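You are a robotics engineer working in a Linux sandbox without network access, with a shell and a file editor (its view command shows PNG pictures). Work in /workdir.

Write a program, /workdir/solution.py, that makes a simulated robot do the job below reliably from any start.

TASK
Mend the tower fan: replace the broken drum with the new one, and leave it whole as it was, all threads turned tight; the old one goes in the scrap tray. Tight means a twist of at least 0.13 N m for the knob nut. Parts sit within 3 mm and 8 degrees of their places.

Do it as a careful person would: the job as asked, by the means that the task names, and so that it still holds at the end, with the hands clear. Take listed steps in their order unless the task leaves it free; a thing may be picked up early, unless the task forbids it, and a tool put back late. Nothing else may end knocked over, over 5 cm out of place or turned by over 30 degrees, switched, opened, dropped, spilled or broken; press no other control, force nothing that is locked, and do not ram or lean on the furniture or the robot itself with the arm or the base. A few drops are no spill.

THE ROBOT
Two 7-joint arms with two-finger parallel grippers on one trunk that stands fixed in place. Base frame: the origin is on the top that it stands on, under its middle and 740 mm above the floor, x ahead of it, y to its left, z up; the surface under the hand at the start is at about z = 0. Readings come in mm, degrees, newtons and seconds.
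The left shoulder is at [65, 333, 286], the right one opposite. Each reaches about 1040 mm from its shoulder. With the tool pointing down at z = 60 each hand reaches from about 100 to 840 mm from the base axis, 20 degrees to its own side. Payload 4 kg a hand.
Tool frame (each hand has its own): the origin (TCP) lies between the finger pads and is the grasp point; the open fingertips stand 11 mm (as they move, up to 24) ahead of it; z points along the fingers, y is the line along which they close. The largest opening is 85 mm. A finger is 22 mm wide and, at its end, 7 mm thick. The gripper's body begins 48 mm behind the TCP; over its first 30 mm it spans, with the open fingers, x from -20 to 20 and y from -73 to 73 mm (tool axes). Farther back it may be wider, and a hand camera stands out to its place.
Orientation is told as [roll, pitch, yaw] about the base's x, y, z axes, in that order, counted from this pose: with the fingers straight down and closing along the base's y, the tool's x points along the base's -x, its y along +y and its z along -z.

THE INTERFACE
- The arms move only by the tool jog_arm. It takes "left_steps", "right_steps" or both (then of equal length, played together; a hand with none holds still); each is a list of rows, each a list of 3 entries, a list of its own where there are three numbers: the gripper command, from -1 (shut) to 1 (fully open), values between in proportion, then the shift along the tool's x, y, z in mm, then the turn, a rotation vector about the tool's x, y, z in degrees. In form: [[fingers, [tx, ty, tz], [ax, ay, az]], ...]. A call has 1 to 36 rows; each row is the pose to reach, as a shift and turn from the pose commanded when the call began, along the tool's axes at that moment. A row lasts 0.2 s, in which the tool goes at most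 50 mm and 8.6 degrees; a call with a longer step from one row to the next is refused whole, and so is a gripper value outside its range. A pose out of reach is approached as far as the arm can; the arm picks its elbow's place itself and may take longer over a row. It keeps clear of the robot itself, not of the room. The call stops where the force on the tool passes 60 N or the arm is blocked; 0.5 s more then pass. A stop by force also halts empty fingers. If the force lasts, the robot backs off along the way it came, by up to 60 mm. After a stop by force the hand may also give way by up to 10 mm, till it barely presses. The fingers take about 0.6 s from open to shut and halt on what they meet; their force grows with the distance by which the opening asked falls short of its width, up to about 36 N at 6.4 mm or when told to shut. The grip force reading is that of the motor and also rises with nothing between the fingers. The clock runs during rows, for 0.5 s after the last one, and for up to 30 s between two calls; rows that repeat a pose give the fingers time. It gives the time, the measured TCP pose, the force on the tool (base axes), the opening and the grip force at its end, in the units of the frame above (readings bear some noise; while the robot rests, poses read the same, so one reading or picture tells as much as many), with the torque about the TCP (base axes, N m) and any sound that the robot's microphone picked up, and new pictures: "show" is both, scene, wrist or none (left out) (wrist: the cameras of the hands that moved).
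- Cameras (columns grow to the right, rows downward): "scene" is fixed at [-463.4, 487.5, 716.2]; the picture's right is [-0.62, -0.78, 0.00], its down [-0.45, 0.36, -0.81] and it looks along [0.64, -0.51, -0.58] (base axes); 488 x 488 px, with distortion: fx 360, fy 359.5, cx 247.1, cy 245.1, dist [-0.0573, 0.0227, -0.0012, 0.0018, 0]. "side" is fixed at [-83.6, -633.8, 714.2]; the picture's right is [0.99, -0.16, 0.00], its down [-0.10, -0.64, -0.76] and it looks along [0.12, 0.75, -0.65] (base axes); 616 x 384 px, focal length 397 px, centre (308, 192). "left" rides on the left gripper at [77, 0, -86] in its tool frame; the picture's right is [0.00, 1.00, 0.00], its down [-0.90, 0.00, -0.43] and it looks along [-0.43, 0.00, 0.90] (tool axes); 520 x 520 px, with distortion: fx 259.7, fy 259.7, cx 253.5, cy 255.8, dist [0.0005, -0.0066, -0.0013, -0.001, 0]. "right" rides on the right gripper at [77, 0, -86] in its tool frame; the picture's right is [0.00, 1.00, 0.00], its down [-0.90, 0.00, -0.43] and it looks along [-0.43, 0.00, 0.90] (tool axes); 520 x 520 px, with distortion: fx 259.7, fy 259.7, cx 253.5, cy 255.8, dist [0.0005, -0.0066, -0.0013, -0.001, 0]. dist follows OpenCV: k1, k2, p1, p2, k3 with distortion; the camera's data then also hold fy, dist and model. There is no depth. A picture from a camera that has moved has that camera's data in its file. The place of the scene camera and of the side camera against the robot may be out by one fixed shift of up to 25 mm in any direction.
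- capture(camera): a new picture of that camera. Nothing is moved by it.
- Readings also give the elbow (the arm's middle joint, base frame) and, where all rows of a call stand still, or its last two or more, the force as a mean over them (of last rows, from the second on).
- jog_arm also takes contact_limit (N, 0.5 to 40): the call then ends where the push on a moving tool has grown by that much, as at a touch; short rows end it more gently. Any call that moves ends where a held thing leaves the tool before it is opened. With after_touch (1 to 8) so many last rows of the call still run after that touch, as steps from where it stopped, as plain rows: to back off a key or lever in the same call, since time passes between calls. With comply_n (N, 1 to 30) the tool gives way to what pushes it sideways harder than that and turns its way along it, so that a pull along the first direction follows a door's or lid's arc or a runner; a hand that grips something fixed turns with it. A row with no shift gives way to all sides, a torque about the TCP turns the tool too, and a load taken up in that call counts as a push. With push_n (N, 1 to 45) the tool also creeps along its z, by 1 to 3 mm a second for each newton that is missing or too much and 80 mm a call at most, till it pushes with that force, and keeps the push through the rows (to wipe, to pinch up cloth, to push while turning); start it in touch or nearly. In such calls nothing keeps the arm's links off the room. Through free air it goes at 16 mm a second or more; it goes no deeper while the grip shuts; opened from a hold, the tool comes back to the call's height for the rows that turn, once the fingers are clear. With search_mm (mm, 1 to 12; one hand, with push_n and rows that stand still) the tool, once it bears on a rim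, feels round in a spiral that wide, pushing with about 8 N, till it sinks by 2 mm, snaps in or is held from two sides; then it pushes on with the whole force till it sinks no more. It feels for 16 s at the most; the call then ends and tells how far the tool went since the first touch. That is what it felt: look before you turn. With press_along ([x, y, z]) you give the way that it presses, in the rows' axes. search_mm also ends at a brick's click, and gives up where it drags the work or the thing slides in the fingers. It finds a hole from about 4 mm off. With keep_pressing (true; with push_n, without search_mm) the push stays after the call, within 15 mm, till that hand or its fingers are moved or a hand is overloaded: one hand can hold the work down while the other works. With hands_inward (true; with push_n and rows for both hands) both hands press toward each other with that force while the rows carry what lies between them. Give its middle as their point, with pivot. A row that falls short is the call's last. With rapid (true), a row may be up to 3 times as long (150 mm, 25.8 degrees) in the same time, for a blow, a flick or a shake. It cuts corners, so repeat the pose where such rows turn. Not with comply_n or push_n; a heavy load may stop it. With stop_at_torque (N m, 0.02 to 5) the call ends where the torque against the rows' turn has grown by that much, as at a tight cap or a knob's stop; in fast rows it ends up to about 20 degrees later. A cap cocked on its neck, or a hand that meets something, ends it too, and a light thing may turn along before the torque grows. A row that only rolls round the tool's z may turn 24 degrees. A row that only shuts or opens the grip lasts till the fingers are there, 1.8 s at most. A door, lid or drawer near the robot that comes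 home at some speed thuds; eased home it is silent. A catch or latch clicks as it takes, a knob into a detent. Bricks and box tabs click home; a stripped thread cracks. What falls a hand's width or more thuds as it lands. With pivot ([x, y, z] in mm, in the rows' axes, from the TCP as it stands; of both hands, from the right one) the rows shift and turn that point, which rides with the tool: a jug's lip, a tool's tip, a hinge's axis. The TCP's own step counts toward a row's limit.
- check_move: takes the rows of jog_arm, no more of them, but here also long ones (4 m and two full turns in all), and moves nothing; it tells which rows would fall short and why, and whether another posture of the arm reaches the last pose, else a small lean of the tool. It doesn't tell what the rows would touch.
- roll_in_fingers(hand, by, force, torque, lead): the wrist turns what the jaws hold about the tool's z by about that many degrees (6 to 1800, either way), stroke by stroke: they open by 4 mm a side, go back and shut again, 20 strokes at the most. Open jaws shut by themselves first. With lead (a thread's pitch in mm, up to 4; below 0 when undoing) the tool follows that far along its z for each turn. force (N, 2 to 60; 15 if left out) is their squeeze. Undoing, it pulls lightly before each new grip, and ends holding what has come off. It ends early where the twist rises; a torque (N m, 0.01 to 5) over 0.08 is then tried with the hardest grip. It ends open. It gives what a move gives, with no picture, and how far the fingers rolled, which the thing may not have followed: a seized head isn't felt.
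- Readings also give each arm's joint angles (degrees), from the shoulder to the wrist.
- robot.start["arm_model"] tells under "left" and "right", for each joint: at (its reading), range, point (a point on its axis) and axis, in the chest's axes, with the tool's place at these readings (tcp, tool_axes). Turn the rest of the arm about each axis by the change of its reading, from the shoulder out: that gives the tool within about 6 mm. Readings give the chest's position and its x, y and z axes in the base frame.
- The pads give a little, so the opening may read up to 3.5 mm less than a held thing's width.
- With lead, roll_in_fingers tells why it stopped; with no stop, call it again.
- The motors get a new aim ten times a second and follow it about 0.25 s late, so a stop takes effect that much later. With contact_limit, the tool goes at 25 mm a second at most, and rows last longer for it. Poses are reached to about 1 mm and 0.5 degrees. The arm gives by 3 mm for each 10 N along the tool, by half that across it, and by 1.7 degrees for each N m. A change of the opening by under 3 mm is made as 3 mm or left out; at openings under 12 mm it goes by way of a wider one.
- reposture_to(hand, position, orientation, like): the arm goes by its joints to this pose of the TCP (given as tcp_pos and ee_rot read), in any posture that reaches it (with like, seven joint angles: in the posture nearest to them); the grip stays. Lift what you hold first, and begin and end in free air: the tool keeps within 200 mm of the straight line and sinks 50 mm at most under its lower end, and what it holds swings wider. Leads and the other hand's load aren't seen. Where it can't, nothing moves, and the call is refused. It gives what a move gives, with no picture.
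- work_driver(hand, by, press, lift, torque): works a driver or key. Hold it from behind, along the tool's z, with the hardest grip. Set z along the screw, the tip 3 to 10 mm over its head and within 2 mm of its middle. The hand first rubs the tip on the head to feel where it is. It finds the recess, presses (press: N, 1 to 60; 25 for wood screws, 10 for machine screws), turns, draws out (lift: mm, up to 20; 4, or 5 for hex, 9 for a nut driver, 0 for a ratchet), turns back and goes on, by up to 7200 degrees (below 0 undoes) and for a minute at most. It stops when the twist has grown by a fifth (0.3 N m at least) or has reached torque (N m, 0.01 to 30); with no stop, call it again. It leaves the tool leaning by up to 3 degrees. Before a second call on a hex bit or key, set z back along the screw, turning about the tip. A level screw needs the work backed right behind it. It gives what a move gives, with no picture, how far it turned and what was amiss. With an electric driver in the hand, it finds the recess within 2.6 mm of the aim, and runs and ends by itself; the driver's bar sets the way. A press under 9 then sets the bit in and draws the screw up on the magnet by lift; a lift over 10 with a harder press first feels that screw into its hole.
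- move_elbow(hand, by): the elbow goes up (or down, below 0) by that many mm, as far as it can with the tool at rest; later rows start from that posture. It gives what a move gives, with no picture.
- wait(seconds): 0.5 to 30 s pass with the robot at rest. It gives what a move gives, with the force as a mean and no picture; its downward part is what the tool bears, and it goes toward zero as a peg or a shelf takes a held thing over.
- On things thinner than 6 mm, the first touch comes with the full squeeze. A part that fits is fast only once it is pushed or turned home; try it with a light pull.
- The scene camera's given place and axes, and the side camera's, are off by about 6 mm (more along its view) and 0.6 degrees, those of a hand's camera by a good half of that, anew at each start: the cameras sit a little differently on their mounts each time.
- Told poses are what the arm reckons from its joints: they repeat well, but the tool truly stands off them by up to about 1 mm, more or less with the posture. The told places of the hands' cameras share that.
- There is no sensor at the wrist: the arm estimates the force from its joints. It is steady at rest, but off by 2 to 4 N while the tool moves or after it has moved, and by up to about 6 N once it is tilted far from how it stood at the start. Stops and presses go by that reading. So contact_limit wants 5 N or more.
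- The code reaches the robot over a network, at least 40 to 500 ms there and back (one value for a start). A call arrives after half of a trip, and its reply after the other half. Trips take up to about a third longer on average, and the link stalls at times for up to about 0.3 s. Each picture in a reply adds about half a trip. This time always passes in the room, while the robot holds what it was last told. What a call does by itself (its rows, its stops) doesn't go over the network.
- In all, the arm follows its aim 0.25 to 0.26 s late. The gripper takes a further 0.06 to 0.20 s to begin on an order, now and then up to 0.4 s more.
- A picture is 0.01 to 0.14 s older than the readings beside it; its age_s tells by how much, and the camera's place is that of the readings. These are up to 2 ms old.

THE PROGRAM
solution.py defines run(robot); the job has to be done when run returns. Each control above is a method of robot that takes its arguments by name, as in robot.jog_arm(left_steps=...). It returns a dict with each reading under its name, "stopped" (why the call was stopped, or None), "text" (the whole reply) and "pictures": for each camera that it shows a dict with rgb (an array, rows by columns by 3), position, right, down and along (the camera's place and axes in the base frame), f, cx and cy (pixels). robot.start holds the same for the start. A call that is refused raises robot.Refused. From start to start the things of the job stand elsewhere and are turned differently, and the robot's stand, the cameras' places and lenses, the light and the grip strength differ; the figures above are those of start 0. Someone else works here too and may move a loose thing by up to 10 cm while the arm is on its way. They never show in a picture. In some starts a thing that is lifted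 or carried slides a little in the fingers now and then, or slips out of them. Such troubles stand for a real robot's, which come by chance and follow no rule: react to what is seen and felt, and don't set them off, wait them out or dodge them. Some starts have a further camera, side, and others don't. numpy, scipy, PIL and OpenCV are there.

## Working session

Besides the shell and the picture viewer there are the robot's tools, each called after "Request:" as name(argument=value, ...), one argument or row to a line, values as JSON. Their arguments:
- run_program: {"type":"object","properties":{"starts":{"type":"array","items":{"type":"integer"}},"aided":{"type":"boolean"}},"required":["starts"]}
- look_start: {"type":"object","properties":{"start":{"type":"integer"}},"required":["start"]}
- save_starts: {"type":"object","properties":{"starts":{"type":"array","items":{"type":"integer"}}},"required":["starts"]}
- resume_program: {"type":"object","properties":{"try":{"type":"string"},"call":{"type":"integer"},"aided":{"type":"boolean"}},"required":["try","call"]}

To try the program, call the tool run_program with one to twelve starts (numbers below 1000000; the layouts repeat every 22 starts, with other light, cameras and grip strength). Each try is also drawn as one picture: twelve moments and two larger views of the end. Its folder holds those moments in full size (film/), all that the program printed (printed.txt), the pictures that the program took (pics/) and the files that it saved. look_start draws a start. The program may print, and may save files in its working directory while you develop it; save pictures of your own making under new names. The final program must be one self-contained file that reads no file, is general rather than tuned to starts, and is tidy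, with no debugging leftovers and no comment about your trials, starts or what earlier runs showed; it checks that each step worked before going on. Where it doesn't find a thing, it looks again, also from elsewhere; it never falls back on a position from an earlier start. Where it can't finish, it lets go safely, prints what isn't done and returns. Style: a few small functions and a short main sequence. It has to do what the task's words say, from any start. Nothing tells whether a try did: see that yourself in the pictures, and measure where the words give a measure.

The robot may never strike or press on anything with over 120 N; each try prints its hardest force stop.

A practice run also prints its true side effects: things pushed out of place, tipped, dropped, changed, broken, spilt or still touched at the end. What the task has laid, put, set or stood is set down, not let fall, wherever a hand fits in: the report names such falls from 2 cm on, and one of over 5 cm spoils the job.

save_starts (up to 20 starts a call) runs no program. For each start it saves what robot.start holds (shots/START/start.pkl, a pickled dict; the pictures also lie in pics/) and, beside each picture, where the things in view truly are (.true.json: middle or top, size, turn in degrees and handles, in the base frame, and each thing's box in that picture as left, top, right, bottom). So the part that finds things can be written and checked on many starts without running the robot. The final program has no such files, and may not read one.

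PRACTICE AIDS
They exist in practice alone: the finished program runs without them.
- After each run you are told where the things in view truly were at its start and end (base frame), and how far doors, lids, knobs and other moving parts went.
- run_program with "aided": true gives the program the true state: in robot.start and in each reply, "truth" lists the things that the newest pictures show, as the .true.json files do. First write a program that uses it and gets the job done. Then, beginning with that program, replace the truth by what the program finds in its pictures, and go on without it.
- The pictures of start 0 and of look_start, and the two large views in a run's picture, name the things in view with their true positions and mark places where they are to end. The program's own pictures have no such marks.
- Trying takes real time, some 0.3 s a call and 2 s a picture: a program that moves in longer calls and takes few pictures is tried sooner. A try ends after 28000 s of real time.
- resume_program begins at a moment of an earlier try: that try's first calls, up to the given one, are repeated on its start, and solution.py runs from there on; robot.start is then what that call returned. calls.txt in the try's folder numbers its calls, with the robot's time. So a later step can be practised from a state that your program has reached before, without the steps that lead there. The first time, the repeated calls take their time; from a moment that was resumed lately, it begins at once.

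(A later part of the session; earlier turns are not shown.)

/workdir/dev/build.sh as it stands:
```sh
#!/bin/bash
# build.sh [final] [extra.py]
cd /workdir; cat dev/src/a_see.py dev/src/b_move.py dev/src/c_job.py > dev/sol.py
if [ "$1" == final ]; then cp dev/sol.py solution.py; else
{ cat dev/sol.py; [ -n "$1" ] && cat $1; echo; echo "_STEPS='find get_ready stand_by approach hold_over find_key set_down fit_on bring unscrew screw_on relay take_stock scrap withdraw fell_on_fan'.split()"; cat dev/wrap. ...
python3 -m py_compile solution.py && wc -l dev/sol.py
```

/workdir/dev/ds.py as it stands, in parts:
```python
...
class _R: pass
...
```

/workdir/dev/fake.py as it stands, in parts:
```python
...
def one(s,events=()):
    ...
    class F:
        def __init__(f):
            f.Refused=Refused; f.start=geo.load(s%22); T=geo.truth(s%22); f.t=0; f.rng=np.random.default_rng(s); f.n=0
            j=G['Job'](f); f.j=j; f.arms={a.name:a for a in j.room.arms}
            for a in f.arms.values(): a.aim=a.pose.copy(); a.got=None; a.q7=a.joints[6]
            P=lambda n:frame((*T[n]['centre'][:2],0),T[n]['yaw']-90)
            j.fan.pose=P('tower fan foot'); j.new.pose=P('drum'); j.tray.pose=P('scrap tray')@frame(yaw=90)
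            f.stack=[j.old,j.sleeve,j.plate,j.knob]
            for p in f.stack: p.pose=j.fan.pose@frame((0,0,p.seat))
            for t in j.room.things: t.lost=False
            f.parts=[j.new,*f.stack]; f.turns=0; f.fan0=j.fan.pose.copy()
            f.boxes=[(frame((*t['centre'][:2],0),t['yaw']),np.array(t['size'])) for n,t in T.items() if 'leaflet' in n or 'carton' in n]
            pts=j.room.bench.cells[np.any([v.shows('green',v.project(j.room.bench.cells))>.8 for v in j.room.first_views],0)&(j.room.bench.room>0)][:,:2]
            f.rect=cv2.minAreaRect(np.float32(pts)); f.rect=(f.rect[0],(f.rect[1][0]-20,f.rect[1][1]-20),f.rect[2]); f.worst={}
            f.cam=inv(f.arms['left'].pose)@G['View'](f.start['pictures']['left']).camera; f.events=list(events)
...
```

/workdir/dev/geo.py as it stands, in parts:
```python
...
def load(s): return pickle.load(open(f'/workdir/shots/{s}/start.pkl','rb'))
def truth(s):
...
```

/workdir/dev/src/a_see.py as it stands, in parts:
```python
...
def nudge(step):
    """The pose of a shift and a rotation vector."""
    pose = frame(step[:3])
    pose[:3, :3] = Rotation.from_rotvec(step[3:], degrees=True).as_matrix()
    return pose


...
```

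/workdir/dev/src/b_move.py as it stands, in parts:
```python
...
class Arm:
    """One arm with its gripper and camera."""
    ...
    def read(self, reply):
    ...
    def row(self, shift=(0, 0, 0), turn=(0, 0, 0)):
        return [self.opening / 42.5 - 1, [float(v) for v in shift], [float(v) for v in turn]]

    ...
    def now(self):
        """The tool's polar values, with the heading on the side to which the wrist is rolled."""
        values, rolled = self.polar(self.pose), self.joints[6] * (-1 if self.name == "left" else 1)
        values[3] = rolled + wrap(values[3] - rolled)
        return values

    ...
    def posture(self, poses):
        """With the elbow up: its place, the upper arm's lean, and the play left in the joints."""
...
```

```bash
cd /workdir && python3 - <<'E'
import sys; sys.path.insert(0,'dev'); import geo,numpy as np
for s in [17,83]+[v for k in range(1000,1008) for v in (k%22,k)]:
    st=geo.load(s); T=geo.truth(s)
    print(s,[ (np.round(T[n]['centre'][:2]).tolist(),round(T[n]['yaw'])) if n in T else None for n in('tower fan foot','drum','scrap tray','tower fan leaflet')],np.round(st['left_tcp_pos']).tolist(),np.round(st['left_joint angles']).astype(int).tolist(),np.round(st['right_tcp_pos']).tolist(),np.round(st['right_joint angles']).astype(int).tolist(),np.round(st['arm_model']['left']['point'][0]).tolist(), np.round(st['chest position']).tolist())
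E
```

```text
17 [([226.0, 71.0], -96), ([72.0, 221.0], -9), ([112.0, -158.0], -61), ([420.0, 230.0], -97)] [415.0, 352.0, 345.0] [119, -46, 68, 94, 43, 102, 132] [372.0, -55.0, 313.0] [34, 16, -10, 88, 3, 77, 136] [60.0, 330.0, -128.0] [0.0, 0.0, 286.0]
83 [([226.0, 71.0], -96), ([72.0, 221.0], -9), ([112.0, -158.0], -61), ([420.0, 230.0], -97)] [394.0, 374.0, 356.0] [105, -33, 75, 96, 31, 93, 149] [460.0, -3.0, 371.0] [37, 29, -4, 56, 2, 95, 140] [60.0, 330.0, -128.0] [0.0, -0.0, 286.0]
10 [([192.0, -202.0], -36), ([227.0, -377.0], 25), ([33.0, -544.0], -112), ([510.0, -263.0], -93)] [451.0, -84.0, 287.0] [48, 38, 3, 57, -2, 86, 134] [307.0, -449.0, 399.0] [-94, -9, -56, 94, -8, 91, -141] [60.0, 330.0, -128.0] [-0.0, 0.0, 286.0]
1000 [([192.0, -202.0], -36), ([227.0, -377.0], 25), ([33.0, -544.0], -112), ([510.0, -263.0], -93)] [370.0, -70.0, 414.0] [60, 28, 16, 50, -8, 102, 133] [408.0, -494.0, 400.0] [12, 11, 47, 80, -8, 92, -145] [60.0, 330.0, -128.0] [0.0, -0.0, 286.0]
11 [([86.0, -91.0], -30), ([186.0, -181.0], 158), ([395.0, -453.0], -16), ([230.0, 29.0], -45)] [460.0, -12.0, 372.0] [42, 30, 3, 54, -1, 96, 140] [380.0, -537.0, 343.0] [-12, 10, 26, 90, -4, 82, -142] [60.0, 330.0, -128.0] [0.0, -0.0, 286.0]
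1001 [([86.0, -91.0], -30), ([186.0, -181.0], 158), ([395.0, -453.0], -16), ([230.0, 29.0], -45)] [454.0, -77.0, 364.0] [45, 38, -1, 42, 1, 100, 134] [383.0, -565.0, 371.0] [-18, 12, 23, 82, -5, 87, -139] [60.0, 330.0, -128.0] [0.0, -0.0, 286.0]
12 [([202.0, 230.0], -88), ([91.0, 241.0], -2), ([181.0, -162.0], -87), ([464.0, 139.0], -83)] [412.0, 630.0, 325.0] [-27, 21, 21, 78, -8, 82, -133] [376.0, 15.0, 287.0] [46, 23, -1, 81, 0, 76, 132] [60.0, 330.0, -128.0] [0.0, -0.0, 286.0]
1002 [([202.0, 230.0], -88), ([91.0, 241.0], -2), ([181.0, -162.0], -87), ([464.0, 138.0], -83)] [400.0, 509.0, 335.0] [-5, 10, 28, 91, -5, 80, -146] [374.0, 38.0, 287.0] [49, 25, 0, 78, 0, 77, 130] [60.0, 330.0, -128.0] [-0.0, 0.0, 286.0]
13 [([321.0, -248.0], -28), ([187.0, -312.0], 82), ([260.0, -516.0], -142), ([520.0, -195.0], -89)] [370.0, -68.0, 384.0] [60, 27, 16, 57, -7, 96, 133] [435.0, -464.0, 339.0] [26, 18, 63, 88, -16, 84, -143] [60.0, 330.0, -128.0] [0.0, 0.0, 286.0]
1003 [([321.0, -248.0], -28), ([187.0, -312.0], 82), ([260.0, -516.0], -142), ([520.0, -195.0], -89)] [459.0, -28.0, 388.0] [44, 33, 5, 47, -3, 101, 140] [354.0, -517.0, 371.0] [-14, 4, 21, 90, -2, 86, -145] [60.0, 330.0, -128.0] [0.0, 0.0, 286.0]
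14 [([218.0, -180.0], -155), ([184.0, -336.0], -39), ([146.0, -603.0], -61), ([420.0, -341.0], -87)] [453.0, -78.0, 316.0] [58, 38, 27, 54, -16, 92, 144] [419.0, -453.0, 369.0] [37, 17, 76, 87, -16, 89, -141] [60.0, 330.0, -128.0] [-0.0, 0.0, 286.0]
1004 [([218.0, -180.0], -155), ([184.0, -336.0], -39), ([146.0, -603.0], -61), ([420.0, -341.0], -87)] [459.0, -19.0, 403.0] [42, 32, 3, 45, -2, 103, 140] [406.0, -454.0, 329.0] [22, 10, 51, 95, -8, 79, -150] [60.0, 330.0, -128.0] [-0.0, -0.0, 286.0]
15 [([231.0, 73.0], -95), ([86.0, 120.0], 171), ([50.0, -163.0], -84), ([414.0, 306.0], -90)] [378.0, 262.0, 374.0] [118, -25, 76, 94, 24, 92, 138] [373.0, -50.0, 353.0] [34, 15, -11, 81, 3, 84, 136] [60.0, 330.0, -128.0] [0.0, -0.0, 286.0]
1005 [([231.0, 73.0], -95), ([86.0, 120.0], 171), ([50.0, -163.0], -84), ([414.0, 306.0], -90)] [315.0, 205.0, 416.0] [63, -6, 33, 91, 3, 94, 150] [375.0, -35.0, 314.0] [40, 17, -5, 84, 1, 78, 136] [60.0, 330.0, -128.0] [0.0, 0.0, 286.0]
16 [([214.0, 76.0], -106), ([95.0, 201.0], -176), ([205.0, -119.0], 133), ([522.0, 94.0], -89)] [483.0, 425.0, 366.0] [28, 23, 64, 78, -21, 91, -147] [376.0, -0.0, 318.0] [46, 20, 0, 79, 0, 80, 134] [60.0, 330.0, -128.0] [-0.0, -0.0, 286.0]
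1006 [([214.0, 76.0], -106), ([95.0, 201.0], -176), ([205.0, -119.0], 133), ([522.0, 94.0], -89)] [418.0, 347.0, 373.0] [115, -33, 79, 90, 32, 96, 146] [374.0, -46.0, 401.0] [43, 15, 1, 72, 0, 93, 138] [60.0, 330.0, -128.0] [0.0, -0.0, 286.0]
17 [([226.0, 71.0], -96), ([72.0, 221.0], -9), ([112.0, -158.0], -61), ([420.0, 230.0], -97)] [415.0, 352.0, 345.0] [119, -46, 68, 94, 43, 102, 132] [372.0, -55.0, 313.0] [34, 16, -10, 88, 3, 77, 136] [60.0, 330.0, -128.0] [0.0, 0.0, 286.0]
1007 [([226.0, 71.0], -96), ([72.0, 221.0], -9), ([112.0, -158.0], -61), ([420.0, 230.0], -97)] [436.0, 326.0, 328.0] [121, -25, 97, 94, 24, 83, 154] [372.0, -57.0, 411.0] [41, 14, 0, 71, 0, 95, 139] [60.0, 330.0, -128.0] [0.0, 0.0, 286.0]
```

```bash
cd /workdir && sed -i "s/f.start=geo.load(s%22);/f.start=geo.load(s if os.path.exists(f'\/workdir\/shots\/{s}') else s%22);/" dev/fake.py && cat > dev/t23.py <<'E'
# start postures
exec(open('/workdir/dev/ds.py').read()); sys.path.insert(0,'/workdir/dev'); import geo
for s in sorted(map(int,os.listdir('shots'))):
    r=_R(); r.start=geo.load(s)
    for n in('left','right'):
        a=Arm(r,n); el,lean,play=a.posture(a.pose); v=a.now()
        if abs(v[3])>155 or abs(a.joints[1])<8 or a.joints[1]<0: print(s,n[0],v.round(),a.joints.round(),'lean %.0f play %.0f off %.0f'%(lean,play,norm(el-a.elbow)))
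E
python3 dev/t23.py; (time dev/fk 83 1000 1001 1002 1003 1004 1005 1006 1007 1008) 2>&1 | cut -c1-250
```

```text
0 l [  4. 355. 358. 176.   0.] [  62.   15.   84.   93.  -15.   86. -157.] lean 6 play -8 off 101
1 l [ -12.  326.  348. -168.    0.] [-55.  22. -91.  95.  22.  86. 142.] lean 2 play 0 off 148
2 l [ 31. 322. 394. 149.   0.] [ -24.    1.    8.   90.   -0.   89. -148.] lean 1 play 19 off 5
3 r [ -24.  368.  370. -156.    0.] [   4.    8.   33.   88.   -4.   86. -151.] lean 7 play 12 off 21
4 r [ -21.  325.  360. -159.    0.] [  -6.    1.   16.   95.   -0.   83. -158.] lean 2 play 9 off 3
5 l [ 18. 351. 339. 162.  -0.] [  19.    6.   42.   96.   -4.   80. -156.] lean 6 play 6 off 23
6 r [  7. 410. 344. 173.  -0.] [-40.  35. -84.  83.  34.  92. 139.] lean 13 play -5 off 196
8 l [ 19. 392. 356. 161.  -0.] [  14.   12.   42.   86.   -8.   84. -152.] lean 11 play 7 off 45
10 r [ -26.  274.  399. -154.   -0.] [ -94.   -9.  -56.   94.   -8.   91. -141.] lean -6 play 14 off 66
13 r [ -20.  399.  339. -160.   -0.] [  26.   18.   63.   88.  -16.   84. -143.] lean 12 play 8 off 90
14 r [ -19.  380.  369. -161.    0.] [  37.   17.   76.   87.  -16.   89. -141.] lean 9 play 7 off 103
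15 l [ -12.  325.  374. -168.   -0.] [118. -25.  76.  94.  24.  92. 138.] lean 2 play 0 off 173
16 l [ 13. 434. 366. 167.  -0.] [  28.   23.   64.   78.  -21.   91. -147.] lean 16 play 1 off 108
17 l [   3.  355.  345. -183.   -0.] [119. -46.  68.  94.  43. 102. 132.] lean 6 play -9 off 299
18 l [ 23. 318. 410. 157.   0.] [ -18.    0.    5.   87.    0.   92. -156.] lean 1 play 11 off 5
19 l [ 19. 391. 340. 161.   0.] [   5.   12.   31.   89.   -6.   81. -154.] lean 11 play 7 off 30
20 l [ 17. 343. 330. 163.  -0.] [   6.    4.   25.   98.   -2.   78. -160.] lean 5 play 5 off 9
21 l [ 29. 333. 377. 151.   0.] [ -14.    2.   16.   91.   -1.   86. -150.] lean 3 play 17 off 1
83 l [   8.  337.  356. -188.   -0.] [105. -33.  75.  96.  31.  93. 149.] lean 3 play -4 off 221
1003 r [ -32.  349.  371. -147.    0.] [ -14.    4.   21.   90.   -2.   86. -145.] lean 5 play 21 off 6
1004 r [ -20.  368.  329. -160.   -0.] [  22.   10.   51.   95.   -8.   79. -150.] lean 8 play 8 off 46
1005 l [ -26.  284.  416. -154.    0.] [ 63.  -6.  33.  91.   3.  94. 150.] lean -4 play 14 off 30
1006 l [   3.  359.  373. -183.   -0.] [115. -33.  79.  90.  32.  96. 146.] lean 6 play -9 off 213
1007 l [  -1.  375.  328. -179.    0.] [121. -25.  97.  94.  24.  83. 154.] lean 9 play -11 off 146
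1008 l [ 33. 349. 398. 147.   0.] [ -13.    4.   22.   86.   -2.   90. -145.] lean 5 play 21 off 6
1011 l [  5. 237. 416. 175.  -0.] [ -78.  -18.  -47.   94.  -13.   98. -149.] lean -10 play -6 off 130
1012 l [ 24. 374. 398. 156.   0.] [  22.   11.   57.   82.   -9.   92. -145.] lean 8 play 12 off 54
1013 l [ -19.  369.  358. -161.   -0.] [-33.  19. -71.  87.  18.  86. 142.] lean 8 play 7 off 112
1016 r [ -17.  380.  389. -163.   -0.] [  32.   13.   64.   83.  -12.   91. -149.] lean 9 play 5 off 71
1017 l [ 18. 391. 358. 162.  -0.] [   7.   11.   32.   86.   -6.   84. -156.] lean 11 play 6 off 30
1018 r [ 26. 282. 414. 154.  -0.] [ 82.  -9.  48.  92.   6.  94. 146.] lean -4 play 14 off 54
83 OK t460 cpu48 lifts 9 {'play': (13, '#0'), 'fall': (25, '#162')} 
1000 OK t476 cpu51 lifts 10 {'fall': (25, '#206')} 
1001 OK t495 cpu44 lifts 9 {'leaflet': (16, '#163'), 'fall': (25, '#242')} 
1002 OK t494 cpu40 lifts 9 {'play': (23, '#173')} 
1003 OK t467 cpu43 lifts 9 {'fall': (25, '#205'), 'edge': (-96, '#169')} 
1004 OK t467 cpu44 lifts 9 {} 
1005 OK t457 cpu43 lifts 9 {'fall': (25, '#228')} 
1006 OK t429 cpu38 lifts 8 {'play': (16, '#0')} 
1007 OK t459 cpu37 lifts 9 {'play': (18, '#0')} 
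1008 OK t513 cpu37 lifts 9 {} 

real	3m36.215s
user	6m48.688s
sys	0m11.208s
```

Request:
run_program(
  starts=[83,1006,1007,1011,1013,1018,1005,1016,1001,1010,1012,1014],
  aided=true,
)

```text
start 83: the program ran to its end; ended at 612 s after 328 calls; force stops 0; side effects: none; picture: runs/027_start83/film.png
truly, at the start (base frame, mm): tower fan foot middle [226.0, 71.0, 74.0], turned -96.0 degrees; drum middle [72.0, 221.0, 45.0], turned -9.0 degrees; louvre sleeve middle [226.0, 71.0, 75.0], turned -96.0 degrees; top plate middle [226.0, 71.0, 131.0], turned -96.0 degrees; knob nut middle [226.0, 71.0, 147.0], turned -96.0 degrees; broken drum middle [226.0, 71.0, 76.0], turned -96.0 degrees; scrap tray top [112.0, -158.0, 4.0], turned -61.0 degrees; tower fan leaflet middle [420.0, 230.0, 133.0], turned -97.0 degrees; blower drum carton middle [500.0, -320.0, 55.0], turned -88.0 degrees
truly, at the end (base frame, mm): tower fan foot middle [227.0, 74.0, 74.0], turned -96.0 degrees; drum middle [228.0, 74.0, 76.0], turned -16.0 degrees; louvre sleeve middle [228.0, 74.0, 75.0], turned -95.0 degrees; top plate middle [228.0, 74.0, 131.0], turned -51.0 degrees; knob nut middle [227.0, 74.0, 147.0], turned -82.0 degrees; broken drum middle [112.0, -156.0, 49.0], turned 158.0 degrees; scrap tray top [112.0, -158.0, 4.0], turned -61.0 degrees; blower drum carton middle [500.0, -320.0, 55.0], turned -88.0 degrees; scrap tray middle [112.0, -158.0, 14.0], turned -61.0 degrees; tower fan leaflet middle [420.0, 230.0, 133.0], turned -97.0 degrees
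Trouble: the right hand finds no way

start 1006: the program ran to its end; ended at 616 s after 299 calls; force stops 0; side effects: none; picture: runs/027_start1006/film.png
truly, at the start (base frame, mm): tower fan foot middle [214.0, 76.0, 74.0], turned -106.0 degrees; drum middle [95.0, 201.0, 45.0], turned -176.0 degrees; louvre sleeve middle [214.0, 76.0, 75.0], turned -106.0 degrees; top plate middle [214.0, 76.0, 131.0], turned -106.0 degrees; knob nut middle [214.0, 76.0, 147.0], turned -106.0 degrees; broken drum middle [214.0, 76.0, 76.0], turned -106.0 degrees; scrap tray top [205.0, -119.0, 4.0], turned 133.0 degrees; tower fan leaflet middle [522.0, 94.0, 133.0], turned -89.0 degrees; scrap tray middle [205.0, -119.0, 14.0], turned 133.0 degrees
truly, at the end (base frame, mm): tower fan foot middle [215.0, 77.0, 74.0], turned -102.0 degrees; drum middle [215.0, 77.0, 76.0], turned 173.0 degrees; louvre sleeve middle [216.0, 77.0, 75.0], turned -101.0 degrees; top plate middle [215.0, 78.0, 131.0], turned -101.0 degrees; knob nut middle [215.0, 77.0, 147.0], turned -100.0 degrees; broken drum middle [207.0, -117.0, 49.0], turned -120.0 degrees; scrap tray top [205.0, -119.0, 4.0], turned 133.0 degrees; blower drum carton middle [500.0, -320.0, 55.0], turned -88.0 degrees; tower fan leaflet middle [522.0, 94.0, 133.0], turned -89.0 degrees; scrap tray middle [205.0, -119.0, 14.0], turned 133.0 degrees

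start 1007: the program ran to its end; ended at 709 s after 341 calls; force stops 0; side effects: none; picture: runs/027_start1007/film.png
truly, at the start (base frame, mm): tower fan foot middle [226.0, 71.0, 74.0], turned -96.0 degrees; drum middle [72.0, 221.0, 45.0], turned -9.0 degrees; louvre sleeve middle [226.0, 71.0, 75.0], turned -96.0 degrees; top plate middle [226.0, 71.0, 131.0], turned -96.0 degrees; knob nut middle [226.0, 71.0, 147.0], turned -96.0 degrees; broken drum middle [226.0, 71.0, 76.0], turned -96.0 degrees; scrap tray top [112.0, -158.0, 4.0], turned -61.0 degrees; tower fan leaflet middle [420.0, 230.0, 133.0], turned -97.0 degrees
truly, at the end (base frame, mm): tower fan foot middle [227.0, 72.0, 74.0], turned -92.0 degrees; drum middle [227.0, 72.0, 76.0], turned -21.0 degrees; louvre sleeve middle [227.0, 72.0, 75.0], turned -93.0 degrees; top plate middle [227.0, 72.0, 131.0], turned -49.0 degrees; knob nut middle [227.0, 72.0, 147.0], turned -55.0 degrees; broken drum middle [111.0, -156.0, 49.0], turned 169.0 degrees; scrap tray top [112.0, -158.0, 4.0], turned -61.0 degrees; blower drum carton middle [500.0, -320.0, 55.0], turned -88.0 degrees; scrap tray middle [112.0, -158.0, 14.0], turned -61.0 degrees; tower fan leaflet middle [420.0, 230.0, 133.0], turned -97.0 degrees
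Trouble: the right hand finds no way
Trouble: the knob nut isn't where it was

start 1011: the program ran to its end; ended at 676 s after 423 calls; force stops 0; side effects: none; picture: runs/027_start1011/film.png
truly, at the start (base frame, mm): tower fan foot middle [149.0, 218.0, 74.0], turned -76.0 degrees; drum middle [307.0, 44.0, 45.0], turned -144.0 degrees; louvre sleeve middle [149.0, 218.0, 75.0], turned -76.0 degrees; top plate middle [149.0, 218.0, 131.0], turned -76.0 degrees; knob nut middle [149.0, 218.0, 147.0], turned -76.0 degrees; broken drum middle [149.0, 218.0, 76.0], turned -76.0 degrees; scrap tray top [66.0, -161.0, 4.0], turned -79.0 degrees; tower fan leaflet middle [426.0, 334.0, 133.0], turned -78.0 degrees; blower drum carton middle [450.0, -270.0, 55.0], turned -88.0 degrees
truly, at the end (base frame, mm): tower fan foot middle [146.0, 217.0, 74.0], turned -73.0 degrees; drum middle [146.0, 218.0, 76.0], turned -126.0 degrees; louvre sleeve middle [146.0, 218.0, 75.0], turned -76.0 degrees; top plate middle [146.0, 218.0, 131.0], turned 40.0 degrees; knob nut middle [146.0, 217.0, 147.0], turned 144.0 degrees; broken drum middle [72.0, -159.0, 49.0], turned -59.0 degrees; scrap tray top [66.0, -161.0, 4.0], turned -79.0 degrees; blower drum carton middle [450.0, -270.0, 55.0], turned -88.0 degrees; scrap tray middle [66.0, -161.0, 14.0], turned -79.0 degrees

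start 1013: the program ran to its end; ended at 624 s after 348 calls; force stops 0; side effects: none; picture: runs/027_start1013/film.png
truly, at the start (base frame, mm): tower fan foot middle [254.0, 89.0, 74.0], turned -174.0 degrees; drum middle [217.0, -101.0, 45.0], turned -71.0 degrees; louvre sleeve middle [254.0, 89.0, 75.0], turned -174.0 degrees; top plate middle [254.0, 89.0, 131.0], turned -174.0 degrees; knob nut middle [254.0, 89.0, 147.0], turned -174.0 degrees; broken drum middle [254.0, 89.0, 76.0], turned -174.0 degrees; scrap tray top [74.0, -174.0, 4.0], turned -70.0 degrees; tower fan leaflet middle [487.0, 24.0, 133.0], turned -84.0 degrees; blower drum carton middle [500.0, -420.0, 55.0], turned -88.0 degrees
truly, at the end (base frame, mm): tower fan foot middle [253.0, 89.0, 74.0], turned -170.0 degrees; drum middle [253.0, 89.0, 76.0], turned -62.0 degrees; louvre sleeve middle [253.0, 89.0, 75.0], turned -168.0 degrees; top plate middle [253.0, 89.0, 131.0], turned -116.0 degrees; knob nut middle [253.0, 89.0, 147.0], turned -142.0 degrees; broken drum middle [74.0, -177.0, 49.0], turned 110.0 degrees; scrap tray top [74.0, -174.0, 4.0], turned -70.0 degrees; scrap tray middle [74.0, -174.0, 14.0], turned -70.0 degrees; tower fan leaflet middle [487.0, 24.0, 133.0], turned -84.0 degrees; blower drum carton middle [500.0, -420.0, 55.0], turned -88.0 degrees

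start 1018: the program ran to its end; ended at 622 s after 295 calls; force stops 0; side effects: none; picture: runs/027_start1018/film.png
truly, at the start (base frame, mm): tower fan foot middle [141.0, -31.0, 74.0], turned 114.0 degrees; drum middle [11.0, -160.0, 45.0], turned 74.0 degrees; louvre sleeve middle [141.0, -31.0, 75.0], turned 114.0 degrees; top plate middle [141.0, -31.0, 131.0], turned 114.0 degrees; knob nut middle [141.0, -31.0, 147.0], turned 114.0 degrees; broken drum middle [141.0, -31.0, 76.0], turned 114.0 degrees; scrap tray top [157.0, 151.0, 4.0], turned 101.0 degrees; scrap tray middle [157.0, 151.0, 14.0], turned 101.0 degrees
truly, at the end (base frame, mm): tower fan foot middle [140.0, -30.0, 74.0], turned 123.0 degrees; drum middle [140.0, -31.0, 76.0], turned 98.0 degrees; louvre sleeve middle [139.0, -30.0, 75.0], turned 123.0 degrees; top plate middle [140.0, -30.0, 131.0], turned 132.0 degrees; knob nut middle [140.0, -30.0, 147.0], turned 131.0 degrees; broken drum middle [174.0, 129.0, 49.0], turned 141.0 degrees; scrap tray top [157.0, 151.0, 4.0], turned 101.0 degrees; scrap tray middle [157.0, 151.0, 14.0], turned 101.0 degrees; tower fan leaflet middle [-244.0, -139.0, 133.0], turned 85.0 degrees

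start 1005: the program ran to its end; ended at 590 s after 330 calls; force stops 0; side effects: none; picture: runs/027_start1005/film.png
truly, at the start (base frame, mm): tower fan foot middle [231.0, 73.0, 74.0], turned -95.0 degrees; drum middle [86.0, 120.0, 45.0], turned 171.0 degrees; louvre sleeve middle [231.0, 73.0, 75.0], turned -95.0 degrees; top plate middle [231.0, 73.0, 131.0], turned -95.0 degrees; knob nut middle [231.0, 73.0, 147.0], turned -95.0 degrees; broken drum middle [231.0, 73.0, 76.0], turned -95.0 degrees; scrap tray top [50.0, -163.0, 4.0], turned -84.0 degrees; blower drum carton middle [450.0, -270.0, 55.0], turned -88.0 degrees; tower fan leaflet middle [414.0, 306.0, 133.0], turned -90.0 degrees
truly, at the end (base frame, mm): tower fan foot middle [230.0, 72.0, 74.0], turned -91.0 degrees; drum middle [230.0, 71.0, 76.0], turned 150.0 degrees; louvre sleeve middle [230.0, 72.0, 75.0], turned -91.0 degrees; top plate middle [230.0, 72.0, 131.0], turned -68.0 degrees; knob nut middle [230.0, 72.0, 147.0], turned -95.0 degrees; broken drum middle [51.0, -166.0, 49.0], turned -164.0 degrees; scrap tray top [50.0, -163.0, 4.0], turned -84.0 degrees; tower fan leaflet middle [414.0, 306.0, 133.0], turned -90.0 degrees; blower drum carton middle [450.0, -270.0, 55.0], turned -88.0 degrees; scrap tray middle [50.0, -163.0, 14.0], turned -84.0 degrees

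start 1016: the program ran to its end; ended at 667 s after 334 calls; force stops 0; side effects: none; picture: runs/027_start1016/film.png
truly, at the start (base frame, mm): tower fan foot middle [215.0, -194.0, 74.0], turned -139.0 degrees; drum middle [330.0, -258.0, 45.0], turned 101.0 degrees; louvre sleeve middle [215.0, -194.0, 75.0], turned -139.0 degrees; top plate middle [215.0, -194.0, 131.0], turned -139.0 degrees; knob nut middle [215.0, -194.0, 147.0], turned -139.0 degrees; broken drum middle [215.0, -194.0, 76.0], turned -139.0 degrees; scrap tray top [262.0, -379.0, 4.0], turned -55.0 degrees; tower fan leaflet middle [368.0, -13.0, 133.0], turned -43.0 degrees; scrap tray middle [262.0, -379.0, 14.0], turned -55.0 degrees; blower drum carton middle [721.0, -297.0, 55.0], turned -43.0 degrees
truly, at the end (base frame, mm): tower fan foot middle [216.0, -194.0, 74.0], turned -136.0 degrees; drum middle [216.0, -194.0, 76.0], turned 95.0 degrees; louvre sleeve middle [216.0, -194.0, 75.0], turned -136.0 degrees; top plate middle [216.0, -195.0, 131.0], turned -84.0 degrees; knob nut middle [216.0, -194.0, 147.0], turned -117.0 degrees; broken drum middle [261.0, -379.0, 49.0], turned -106.0 degrees; scrap tray top [262.0, -379.0, 4.0], turned -55.0 degrees; tower fan leaflet middle [368.0, -13.0, 133.0], turned -43.0 degrees; scrap tray middle [262.0, -379.0, 14.0], turned -55.0 degrees

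start 1001: the program ran to its end; ended at 725 s after 321 calls; force stops 0; side effects: none; picture: runs/027_start1001/film.png
truly, at the start (base frame, mm): tower fan foot middle [86.0, -91.0, 74.0], turned -30.0 degrees; drum middle [186.0, -181.0, 45.0], turned 158.0 degrees; louvre sleeve middle [86.0, -91.0, 75.0], turned -30.0 degrees; top plate middle [86.0, -91.0, 131.0], turned -30.0 degrees; knob nut middle [86.0, -91.0, 147.0], turned -30.0 degrees; scrap tray top [395.0, -453.0, 4.0], turned -16.0 degrees; tower fan leaflet middle [230.0, 29.0, 133.0], turned -45.0 degrees; scrap tray middle [395.0, -453.0, 14.0], turned -16.0 degrees
truly, at the end (base frame, mm): tower fan foot middle [89.0, -91.0, 74.0], turned -20.0 degrees; drum middle [89.0, -92.0, 76.0], turned 148.0 degrees; louvre sleeve middle [90.0, -92.0, 75.0], turned -19.0 degrees; top plate middle [90.0, -92.0, 131.0], turned -17.0 degrees; knob nut middle [89.0, -91.0, 147.0], turned -69.0 degrees; broken drum middle [395.0, -453.0, 49.0], turned -42.0 degrees; scrap tray top [395.0, -453.0, 4.0], turned -16.0 degrees; scrap tray middle [395.0, -453.0, 14.0], turned -16.0 degrees; tower fan leaflet middle [230.0, 29.0, 133.0], turned -45.0 degrees; blower drum carton middle [721.0, -297.0, 55.0], turned -43.0 degrees

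start 1010: the program ran to its end; ended at 743 s after 460 calls; force stops 0; side effects: none; picture: runs/027_start1010/film.png
truly, at the start (base frame, mm): tower fan foot middle [102.0, 169.0, 74.0], turned -20.0 degrees; drum middle [105.0, 34.0, 45.0], turned 14.0 degrees; louvre sleeve middle [102.0, 169.0, 75.0], turned -20.0 degrees; top plate middle [102.0, 169.0, 131.0], turned -20.0 degrees; knob nut middle [102.0, 169.0, 147.0], turned -20.0 degrees; scrap tray top [195.0, -202.0, 4.0], turned -112.0 degrees; tower fan leaflet middle [428.0, 209.0, 133.0], turned -102.0 degrees; scrap tray middle [195.0, -202.0, 14.0], turned -112.0 degrees
truly, at the end (base frame, mm): tower fan foot middle [99.0, 171.0, 74.0], turned -14.0 degrees; drum middle [99.0, 171.0, 76.0], turned 20.0 degrees; louvre sleeve middle [100.0, 170.0, 75.0], turned -13.0 degrees; top plate middle [99.0, 170.0, 131.0], turned 67.0 degrees; knob nut middle [99.0, 171.0, 147.0], turned 165.0 degrees; broken drum middle [194.0, -202.0, 49.0], turned -52.0 degrees; scrap tray top [195.0, -202.0, 4.0], turned -112.0 degrees; scrap tray middle [195.0, -202.0, 14.0], turned -112.0 degrees; tower fan leaflet middle [428.0, 209.0, 133.0], turned -102.0 degrees

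start 1012: the program ran to its end; ended at 572 s after 322 calls; force stops 0; side effects: none; picture: runs/027_start1012/film.png
truly, at the start (base frame, mm): tower fan foot middle [159.0, 67.0, 74.0], turned -62.0 degrees; drum middle [112.0, 232.0, 45.0], turned -49.0 degrees; louvre sleeve middle [159.0, 67.0, 75.0], turned -62.0 degrees; top plate middle [159.0, 67.0, 131.0], turned -62.0 degrees; knob nut middle [159.0, 67.0, 147.0], turned -62.0 degrees; broken drum middle [159.0, 67.0, 76.0], turned -62.0 degrees; scrap tray top [31.0, -187.0, 4.0], turned -79.0 degrees; tower fan leaflet middle [393.0, 262.0, 133.0], turned -74.0 degrees; blower drum carton middle [450.0, -320.0, 55.0], turned -88.0 degrees
truly, at the end (base frame, mm): tower fan foot middle [158.0, 66.0, 74.0], turned -64.0 degrees; drum middle [159.0, 66.0, 76.0], turned -64.0 degrees; louvre sleeve middle [159.0, 66.0, 75.0], turned -64.0 degrees; top plate middle [159.0, 66.0, 131.0], turned -26.0 degrees; knob nut middle [158.0, 66.0, 147.0], turned -56.0 degrees; broken drum middle [31.0, -186.0, 49.0], turned -29.0 degrees; scrap tray top [31.0, -187.0, 4.0], turned -79.0 degrees; tower fan leaflet middle [393.0, 262.0, 133.0], turned -74.0 degrees; blower drum carton middle [450.0, -320.0, 55.0], turned -88.0 degrees; scrap tray middle [31.0, -187.0, 14.0], turned -79.0 degrees

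start 1014: the program ran to its end; ended at 773 s after 370 calls; force stops 0; side effects: none; picture: runs/027_start1014/film.png
truly, at the start (base frame, mm): tower fan foot middle [63.0, 147.0, 74.0], turned 117.0 degrees; drum middle [235.0, 224.0, 45.0], turned 117.0 degrees; louvre sleeve middle [63.0, 147.0, 75.0], turned 117.0 degrees; top plate middle [63.0, 147.0, 131.0], turned 117.0 degrees; knob nut middle [63.0, 147.0, 147.0], turned 117.0 degrees; broken drum middle [63.0, 147.0, 76.0], turned 117.0 degrees; scrap tray top [186.0, 528.0, 4.0], turned 79.0 degrees; scrap tray middle [186.0, 528.0, 14.0], turned 79.0 degrees
truly, at the end (base frame, mm): tower fan foot middle [57.0, 147.0, 74.0], turned 125.0 degrees; drum middle [57.0, 148.0, 76.0], turned 143.0 degrees; louvre sleeve middle [57.0, 148.0, 75.0], turned 125.0 degrees; top plate middle [57.0, 147.0, 131.0], turned 125.0 degrees; knob nut middle [57.0, 147.0, 147.0], turned 138.0 degrees; broken drum middle [184.0, 529.0, 49.0], turned -82.0 degrees; scrap tray top [186.0, 528.0, 4.0], turned 79.0 degrees; tower fan leaflet middle [-190.0, 176.0, 133.0], turned 98.0 degrees; blower drum carton middle [-250.0, 670.0, 55.0], turned 92.0 degrees
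Trouble: the left hand finds no way
```

```bash
cd /workdir; for s in 83 1007 1014; do echo == $s; grep -B9 -A1 "TROUBLE" runs/027_start$s/log.txt | sed -e 's/\.0\([],]\)/\1/g' -e 's/, /,/g' -e 's/ cpu [0-9.]*//' -e 's/  */ /g' -e 's/ z \[[0-9,]*\]//' | cut -c1-230; done
```

```text
== 83
 330.2 #172 = route right 17 rows to [89,550,155,-119,0] cost [0,0,0,0,0,3.2]
 330.2 #173 CHECK right hand would fall short: row 6 (row 6: the arm would meet the other arm; short by 9.0 mm and 2.0 degrees; another posture of the arm reaches the last pose)
 330.2 #173 = route right 18 rows to [89,550,155,-119,0] cost [0,0,0,0,0,3.2]
 330.2 #174 CHECK right hand would fall short: row 6 (row 6: the arm would meet the other arm; short by 9.0 mm and 2.0 degrees; another posture of the arm reaches the last pose)
 332.9 #175 move r 0 {'by': 250} -> [113.2,-125.7,151] [0.1,-25.1,-91.4] F [1.1,0.5,0.3] Tz -0.22 w 66.0 q [101,22,27,122,-4,63,17] ['right hand out of reach,approached as far as the arm can: row 1']
 332.9 #175 = route right 17 rows to [89,550,155,-119,0] cost [0,0,0,0,0,3.2]
 332.9 #176 CHECK right hand would fall short: row 6 (row 6: the arm would meet the other arm; short by 6.0 mm and 1.0 degrees; another posture of the arm reaches the last pose)
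 332.9 #176 = route right 17 rows to [89,550,155,-119,0] cost [0,0,0,0,0,3.2]
 332.9 #177 CHECK right hand would fall short: row 6 (row 6: the arm would meet the other arm; short by 3.0 mm and 1.0 degrees; another posture of the arm reaches the last pose)
 332.9 #177 ! TROUBLE in approach the right hand finds no way
 336.3 #178 jog_ r 3 ([-20.8,0.1,-44.4],[0,0,-0]) -> [113.7,-126.1,199.5] [0.1,-24.9,-91.4] F [0.2,1.7,0.2] Tz -0.09 w 66.0 q [102,15,27,118,-1,72,14] 
== 1007
 379.4 #178 = route right 17 rows to [89,552,155,-119,0] cost [0,0,0,0,0,3.5]
 379.4 #179 CHECK right hand would fall short: row 6 (row 6: the arm would meet the other arm; short by 10.0 mm and 2.0 degrees; another posture of the arm reaches the last pose)
 379.4 #179 = route right 18 rows to [89,552,155,-119,0] cost [0,0,0,0,0,3.5]
 379.4 #180 CHECK right hand would fall short: row 6 (row 6: the arm would meet the other arm; short by 8.0 mm and 2.0 degrees; another posture of the arm reaches the last pose)
 383.4 #181 move r 0 {'by': 250} -> [111.4,-126.4,151.2] [0.1,-24.8,-91.3] F [0.5,-1.4,-1.9] Tz 0.2 w 65.7 q [92,20,15,122,0,62,12] ['right hand out of reach,approached as far as the arm can: row 1']
 383.4 #181 = route right 17 rows to [89,552,155,-119,0] cost [0,0,0,0,0,3.5]
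 383.4 #182 CHECK right hand would fall short: row 6 (row 6: the arm would meet the robot's body; short by 6.0 mm and 1.0 degrees; another posture of the arm reaches the last pose)
 383.4 #182 = route right 17 rows to [89,552,155,-119,0] cost [0,0,0,0,0,3.5]
 383.4 #183 CHECK right hand would fall short: row 6 (row 6: the arm would meet the other arm; short by 6.0 mm and 1.0 degrees; another posture of the arm reaches the last pose)
 383.4 #183 ! TROUBLE in approach the right hand finds no way
 387.0 #184 jog_ r 3 ([-20.5,0.1,-44.3],[0,-0,0]) -> [111.9,-126.8,200.3] [0.1,-24.6,-91.3] F [-1.9,0.2,-3.9] Tz 0.29 w 65.7 q [92,14,15,118,1,72,10] 
--
 493.7 #252 capture right
 493.7 #252 fit [('knob nut','[225.1,224.5,0] y0.0 t0.0',0.0)] 
 495.7 #253 jog_ r 3 ([0.1,-0,-70],[-0,-0,0]) -> [224.6,223.4,97.7] [-0.1,0,40.1] F [0.4,-1.3,-3.1] Tz -0.02 w 55.6 q [65,49,-15,74,13,60,138] 
 495.7 #254 capture right
 495.7 #254 fit [('knob nut','[225.1,224.5,0] y0.0 t0.0',0.0)] 
 495.7 #254 = weigh knob nut 0.00
 495.7 #254 fit [('knob nut','[273.7,262,0] y0.0 t0.0',0.91)] 
 495.7 #254 = weigh knob nut 0.91
 495.7 #254 = sight knob nut True [273.7,262,0] y0.0 t0.0 TRUE [275,262] z0.0 y-59.0 t0
 495.7 #254 ! TROUBLE in approach the knob nut isn't where it was
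 498.3 #255 jog_ r 6 ([0.6,-0.3,-100.1],[0,-0,-0]) -> [224.9,223.2,198.3] [0,0,40.1] F [-2.6,-1.1,-1.1] Tz 0.11 w 55.6 q [65,42,-16,66,11,73,139] 
== 1014
 329.4 #149 > approach left broken drum 
 329.4 #149 > stand_by right 
 329.4 #149 = route right 12 rows to [50,540,390,90,0] cost [0,0,0,0]
 335.1 #151 jog_ r 12 ([13,262.7,-233.6],[0,0,-0]) -> [407,83.4,389.5] [-0.1,0.1,-40] F [1,1,-0.6] Tz -0.07 w 65.5 q [59,34,23,46,-13,102,97] 
 335.1 #151 = route left 47 rows to [-71,481,147,71,25] cost [0,0,0,0,0.2,0.4,0.6,0.8,1.3,2.4,5.4,2.6,1.6,0.6,0.5,106.5]
 335.1 #151 = route left 46 rows to [-71,481,147,71,25] cost [0,0,0,0,0,0,0,0,0,0.2,0.9,4.8,3,0.4,0.5,106.5]
 338.3 #152 move l 0 {'by': 250} -> [61.5,870.1,390.7] [0.2,-0.1,44.9] F [-0.9,1.6,-0.2] Tz -0.13 w 85.2 q [-78,34,28,46,-16,102,-126] ['left hand out of reach,approached as far as the arm can: row 1']
 338.3 #152 = route left 41 rows to [-71,481,147,71,25] cost [0,0,0,0,0,0,0,0.3,1.9,5.1,4.2,0.5,0.1,106.5]
 338.3 #152 = route left 52 rows to [-71,481,147,71,25] cost [0,0,0,0,0,0,0,0,0,0.3,1.3,3.1,5.5,10.8,12.2,5.7,1.3,106.5]
 338.3 #152 ! TROUBLE in approach the left hand finds no way
 338.3 #152 > take_stock
```

```bash
cd /workdir && cat dev/x_drop.py; cat dev/x_lie.py | head -40; ls runs | grep 024
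```

```text
# practice only: let go of the new drum mid-carry, several times
_jog = Arm.jog; _D = {"armed": False}
def _dropjog(self, rows, **o):
    if _D["armed"] and self.held and not o and len(rows) > 3 and norm(rows[-1][1][:2]) > 60:
        _D["armed"] = False; k = _D["rng"].integers(1, len(rows) - 1); part = self.held; self.held = None
        rows = rows[:k] + [[(2 * part.radius + 5) / 42.5 - 1, r[1], r[2]] for r in rows[k:k + 2]]
        _D["at"] = (self.aim @ nudge(np.r_[rows[k][1], rows[k][2]]) @ self.in_hand)[:3, 3].round()
        _jog(self, rows); self.held = part; rows = [self.row()]
    return _jog(self, rows, **o)
Arm.jog = _dropjog
def run(robot):
    job = Job(robot); _D["rng"] = rng = np.random.default_rng(int(job.room.arms[1].pose[0, 3] * 10) % 1000); part = job.new
    for arm in job.room.arms: job.room.get_ready(arm)
    job.choose_worker = lambda: None; job.station = frame(); job.worker = job.room.arms[0]; job.calibrate = lambda: None
    job.persist(job.take_stock, job.room.first_views)
    def far(p):
        s, c = job.on_bench(p); return s, c + 20 * (apart(s, p.pose) < 150)
    def carry():
        if part.lies(): return
        cost, arm, grasp = job.plan(part, job.on_bench); job.approach(arm, part, grasp); job.close_on(arm, part); job.hold(arm, part)
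        arm.line(raised(arm.pose, rng.choice((70, 140))), 15); _D["armed"] = True
        try: job.leave(arm, far)
        except Trouble:
            robot.wait(seconds=3); job.back_off(); job.find(part, [job.room.look(n) for n in job.room.cameras])
            t = _T["truth"]["drum"]; print("drop", _D["at"], "->", t["centre"], "tilt", t["tilt"], "est", carried(part.pose, part.points).mean(0).round())
    try:
        for _ in range(3):
            job.persist(carry)
            if part.lies():
                job.persist(job.bring, part, job.on_bench); print("stood up", _T["truth"]["drum"]["tilt"])
    except Trouble as e: print("gave up", e)


def run(robot):
    f = robot._r; T = f.j; rng = f.rng
    job = Job(robot)
    for arm in job.room.arms: job.room.get_ready(arm)
    job.choose_worker = lambda: None; job.station = frame(); job.worker = job.room.arms[0]; job.calibrate = lambda: None
    job.persist(job.take_stock, job.room.first_views)
    part = job.new
    while True:
        a, c = T.fan.pose[:3, 3], [T.new, T.tray][rng.integers(2)].pose[:3, 3]; p = a + (c - a) * rng.random() + np.r_[rng.normal(0, 60, 2), 0]; p[2] = 0
        pose = frame(p, rng.uniform(0, 360)) @ part.stances[1]; pts = carried(pose, lathe([(20.8 + 22, z) for z in (-10, 30, 60, 100)]))
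        posts = T.room.posts()[:6]
        if (norm(pts[:, None, :2] - posts[:, :2], axis=2) < posts[:, 2]).any(): continue
        if any((abs(carried(inv(P), pts)[:, :2]) < h).all(1).any() for P, h in [(T.fan.pose, (48, 48)), (T.tray.pose, (75, 60))] + [(P, z[:2] / 2) for P, z in f.boxes]): continue
        if cv2.pointPolygonTest(cv2.boxPoints(f.rect), tuple(map(float, p[:2])), True) > 60: break
    T.new.pose = pose; part.pose = frame(pose[:3, 3] + np.r_[rng.normal(0, 10, 2), 50]); part.lost = True; print(p[:2].round())
    try:
        job.persist(job.take_stock); job.persist(job.bring, part, job.on_bench)
    except Trouble as e: print("gave up")
    print("STOOD" if T.new.pose[2, 2] > .99 and not any(a.got for a in f.arms.values()) else "LIES")
024_start0
024_start1
024_start11
024_start2
024_start3
024_start6
024_start7
024_start8
```

```bash
cd /workdir && for f in runs/01[5-9]_start*/log.txt runs/02[0-3]_start*/log.txt runs/02[57]_start*/log.txt; do grep -H "slipped\|left the tool" $f | cut -c6-330 | sed -e 's/  */ /g' | head -2; done; echo; python3 - <<'E'
# slides seen: in-hand z change between hold and watch_slide
import glob,re
for f in sorted(glob.glob('/workdir/runs/02[357]_start*/log.txt')):
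    z={}; out=[]
    for l in open(f):
        m=re.search(r'#(\d+) = (hold|watch_slide) (.*?) \[.*inhand \[(.*?)\] y\S+ t(\S+)',l)
        if m:
            v=float(m[4].split(',')[2])
            if m[2]=='hold': z[m[3]]=v
            elif v-z[m[3]]>2.2: out.append((m[3],m[1],round(v-z[m[3]],1)))
    if out: print(f[14:28],out)
E
```

```text
017_start11/log.txt: 211.2 #81 jog_ l 21 ([59.5, 54.2, 179.7], [-11.0, -2.0, 156.0]) -> [-12.5, -182.8, 112.0] [-0.1, 2.6, -45.8] F [-1.1, -1.3, -0.4] Tz 0.06 w 1.6 q [75, 47, -39, 85, 29, 60, 106] STOP stopped in row 18 (left hand): the held thing left the tool; the commanded pose is now the measured one ['heard: thud'
017_start11/log.txt: 211.2 #81 ! TROUBLE in hold_over the left hand was held up: stopped in row 18 (left hand): the held thing left the tool; the commanded pose is now the measured one
019_start52/log.txt: 413.8 #211 jog_ r 9 ([18.1, -233.4, 119.0], [-0.0, 0.0, 12.0]) -> [199.9, 24.6, 75.3] [-0.1, 0.0, 42.1] F [0.4, 1.0, 1.0] Tz 0.17 w 37.1 q [58, 31, -13, 117, 13, 33, 141] STOP stopped in row 9 (right hand): the held thing left the tool; the commanded pose is now the measured one 
019_start52/log.txt: 413.8 #211 ! TROUBLE in hold_over the top plate has slipped out of the fingers
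019_start65/log.txt: 356.3 #212 jog_ l 6 ([-64.2, -158.0, -3.7], [-0.0, 0.0, 29.0]) -> [111.5, -133.5, 173.2] [0.4, -2.7, -106.8] F [-0.1, 2.1, 0.9] Tz 0.03 w 0.0 q [80, 28, -5, 97, 2, 53, -158] STOP stopped in row 5 (left hand): the held thing left the tool; the commanded pose is now the measured one 
019_start65/log.txt: 356.3 #212 ! TROUBLE in hold_over the broken drum has slipped out of the fingers
022_start0/log.txt: 56.6 #32 ! TROUBLE in hold_over the new drum has slipped out of the fingers
022_start1/log.txt: 48.1 #29 ! TROUBLE in hold_over the new drum has slipped out of the fingers
022_start11/log.txt: 29.7 #19 jog_ l 4 ([0.2, -0.3, -50.3], [0.0, 0.0, -0.0]) -> [186.1, -178.6, 136.1] [-0.2, 0.2, 0.3] F [-1.1, -0.1, -0.2] Tz -0.06 w 22.8 q [77, 38, 2, 85, -1, 57, 105] STOP stopped in row 4 (left hand): the held thing left the tool; the commanded pose is now the measured one 
022_start2/log.txt: 36.5 #22 ! TROUBLE in hold_over the new drum has slipped out of the fingers
022_start2/log.txt: 68.8 #45 ! TROUBLE in hold_over the new drum has slipped out of the fingers
022_start3/log.txt: 35.4 #24 ! TROUBLE in hold_over the new drum has slipped out of the fingers
022_start6/log.txt: 76.9 #37 ! TROUBLE in hold_over the new drum has slipped out of the fingers
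022_start7/log.txt: 47.3 #25 ! TROUBLE in hold_over the new drum has slipped out of the fingers
022_start7/log.txt: 114.8 #73 ! TROUBLE in hold_over the new drum has slipped out of the fingers
022_start8/log.txt: 41.9 #24 ! TROUBLE in hold_over the new drum has slipped out of the fingers
022_start8/log.txt: 116.8 #72 ! TROUBLE in hold_over the new drum has slipped out of the fingers

023_start66/lo [('broken drum', '159', 2.8)]
023_start67/lo [('sleeve', '126', 6.1)]
023_start68/lo [('sleeve', '132', 5.7), ('broken drum', '151', 5.1), ('sleeve', '224', 3.0)]
023_start70/lo [('top plate', '117', 4.7), ('sleeve', '136', 2.8)]
023_start74/lo [('top plate', '151', 8.7), ('top plate', '154', 8.9)]
025_start79/lo [('broken drum', '169', 2.3), ('broken drum', '172', 2.3)]
025_start81/lo [('sleeve', '132', 6.7), ('broken drum', '150', 4.0)]
025_start85/lo [('sleeve', '128', 4.5)]
027_start1005/ [('sleeve', '129', 2.5)]
027_start1006/ [('sleeve', '130', 4.1), ('broken drum', '148', 4.0)]
027_start1007/ [('sleeve', '131', 5.6), ('sleeve', '134', 5.6)]
027_start1011/ [('sleeve', '255', 3.4)]
027_start83/lo [('new drum', '191', 4.3)]
```

```bash
cd /workdir && cat > dev/x_drop2.py <<'E'


# practice only: the whole job, letting go of one part once in mid-carry
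_jog = Arm.jog; _D = {}
def _dropjog(self, rows, **o):
    if not _D:
        rng = np.random.default_rng(int(abs(self.robot.start["right_tcp_pos"][0] * 10 + self.robot.start["left_tcp_pos"][1] * 10)))
        _D.update(rng=rng, name=rng.choice(["sleeve"] * 5 + ["broken drum", "new drum"] * 2 + ["top plate", "knob nut"]), skip=0, done=False)
        _D["skip"] = rng.integers(2) * (_D["name"] in ("sleeve", "top plate", "knob nut"))
    if not _D["done"] and self.held and self.held.name == _D["name"] and not o and len(rows) > 3 and norm(rows[-1][1][:2]) > 60:
        _D["skip"] -= 1
        if _D["skip"] < 0:
            _D["done"] = True; k = _D["rng"].integers(1, len(rows) - 1); part = self.held; self.held = None
            rows = rows[:k] + [[(2 * part.radius + 5) / 42.5 - 1, r[1], r[2]] for r in rows[k:k + 2]]
            print("drop", part.name, (self.aim @ nudge(np.r_[rows[k][1], rows[k][2]]) @ self.in_hand)[:3, 3].round())
            _jog(self, rows); self.held = part; rows = [self.row()]
    return _jog(self, rows, **o)
Arm.jog = _dropjog
E
dev/build.sh dev/x_drop2.py
```

```text
1202 dev/sol.py
```

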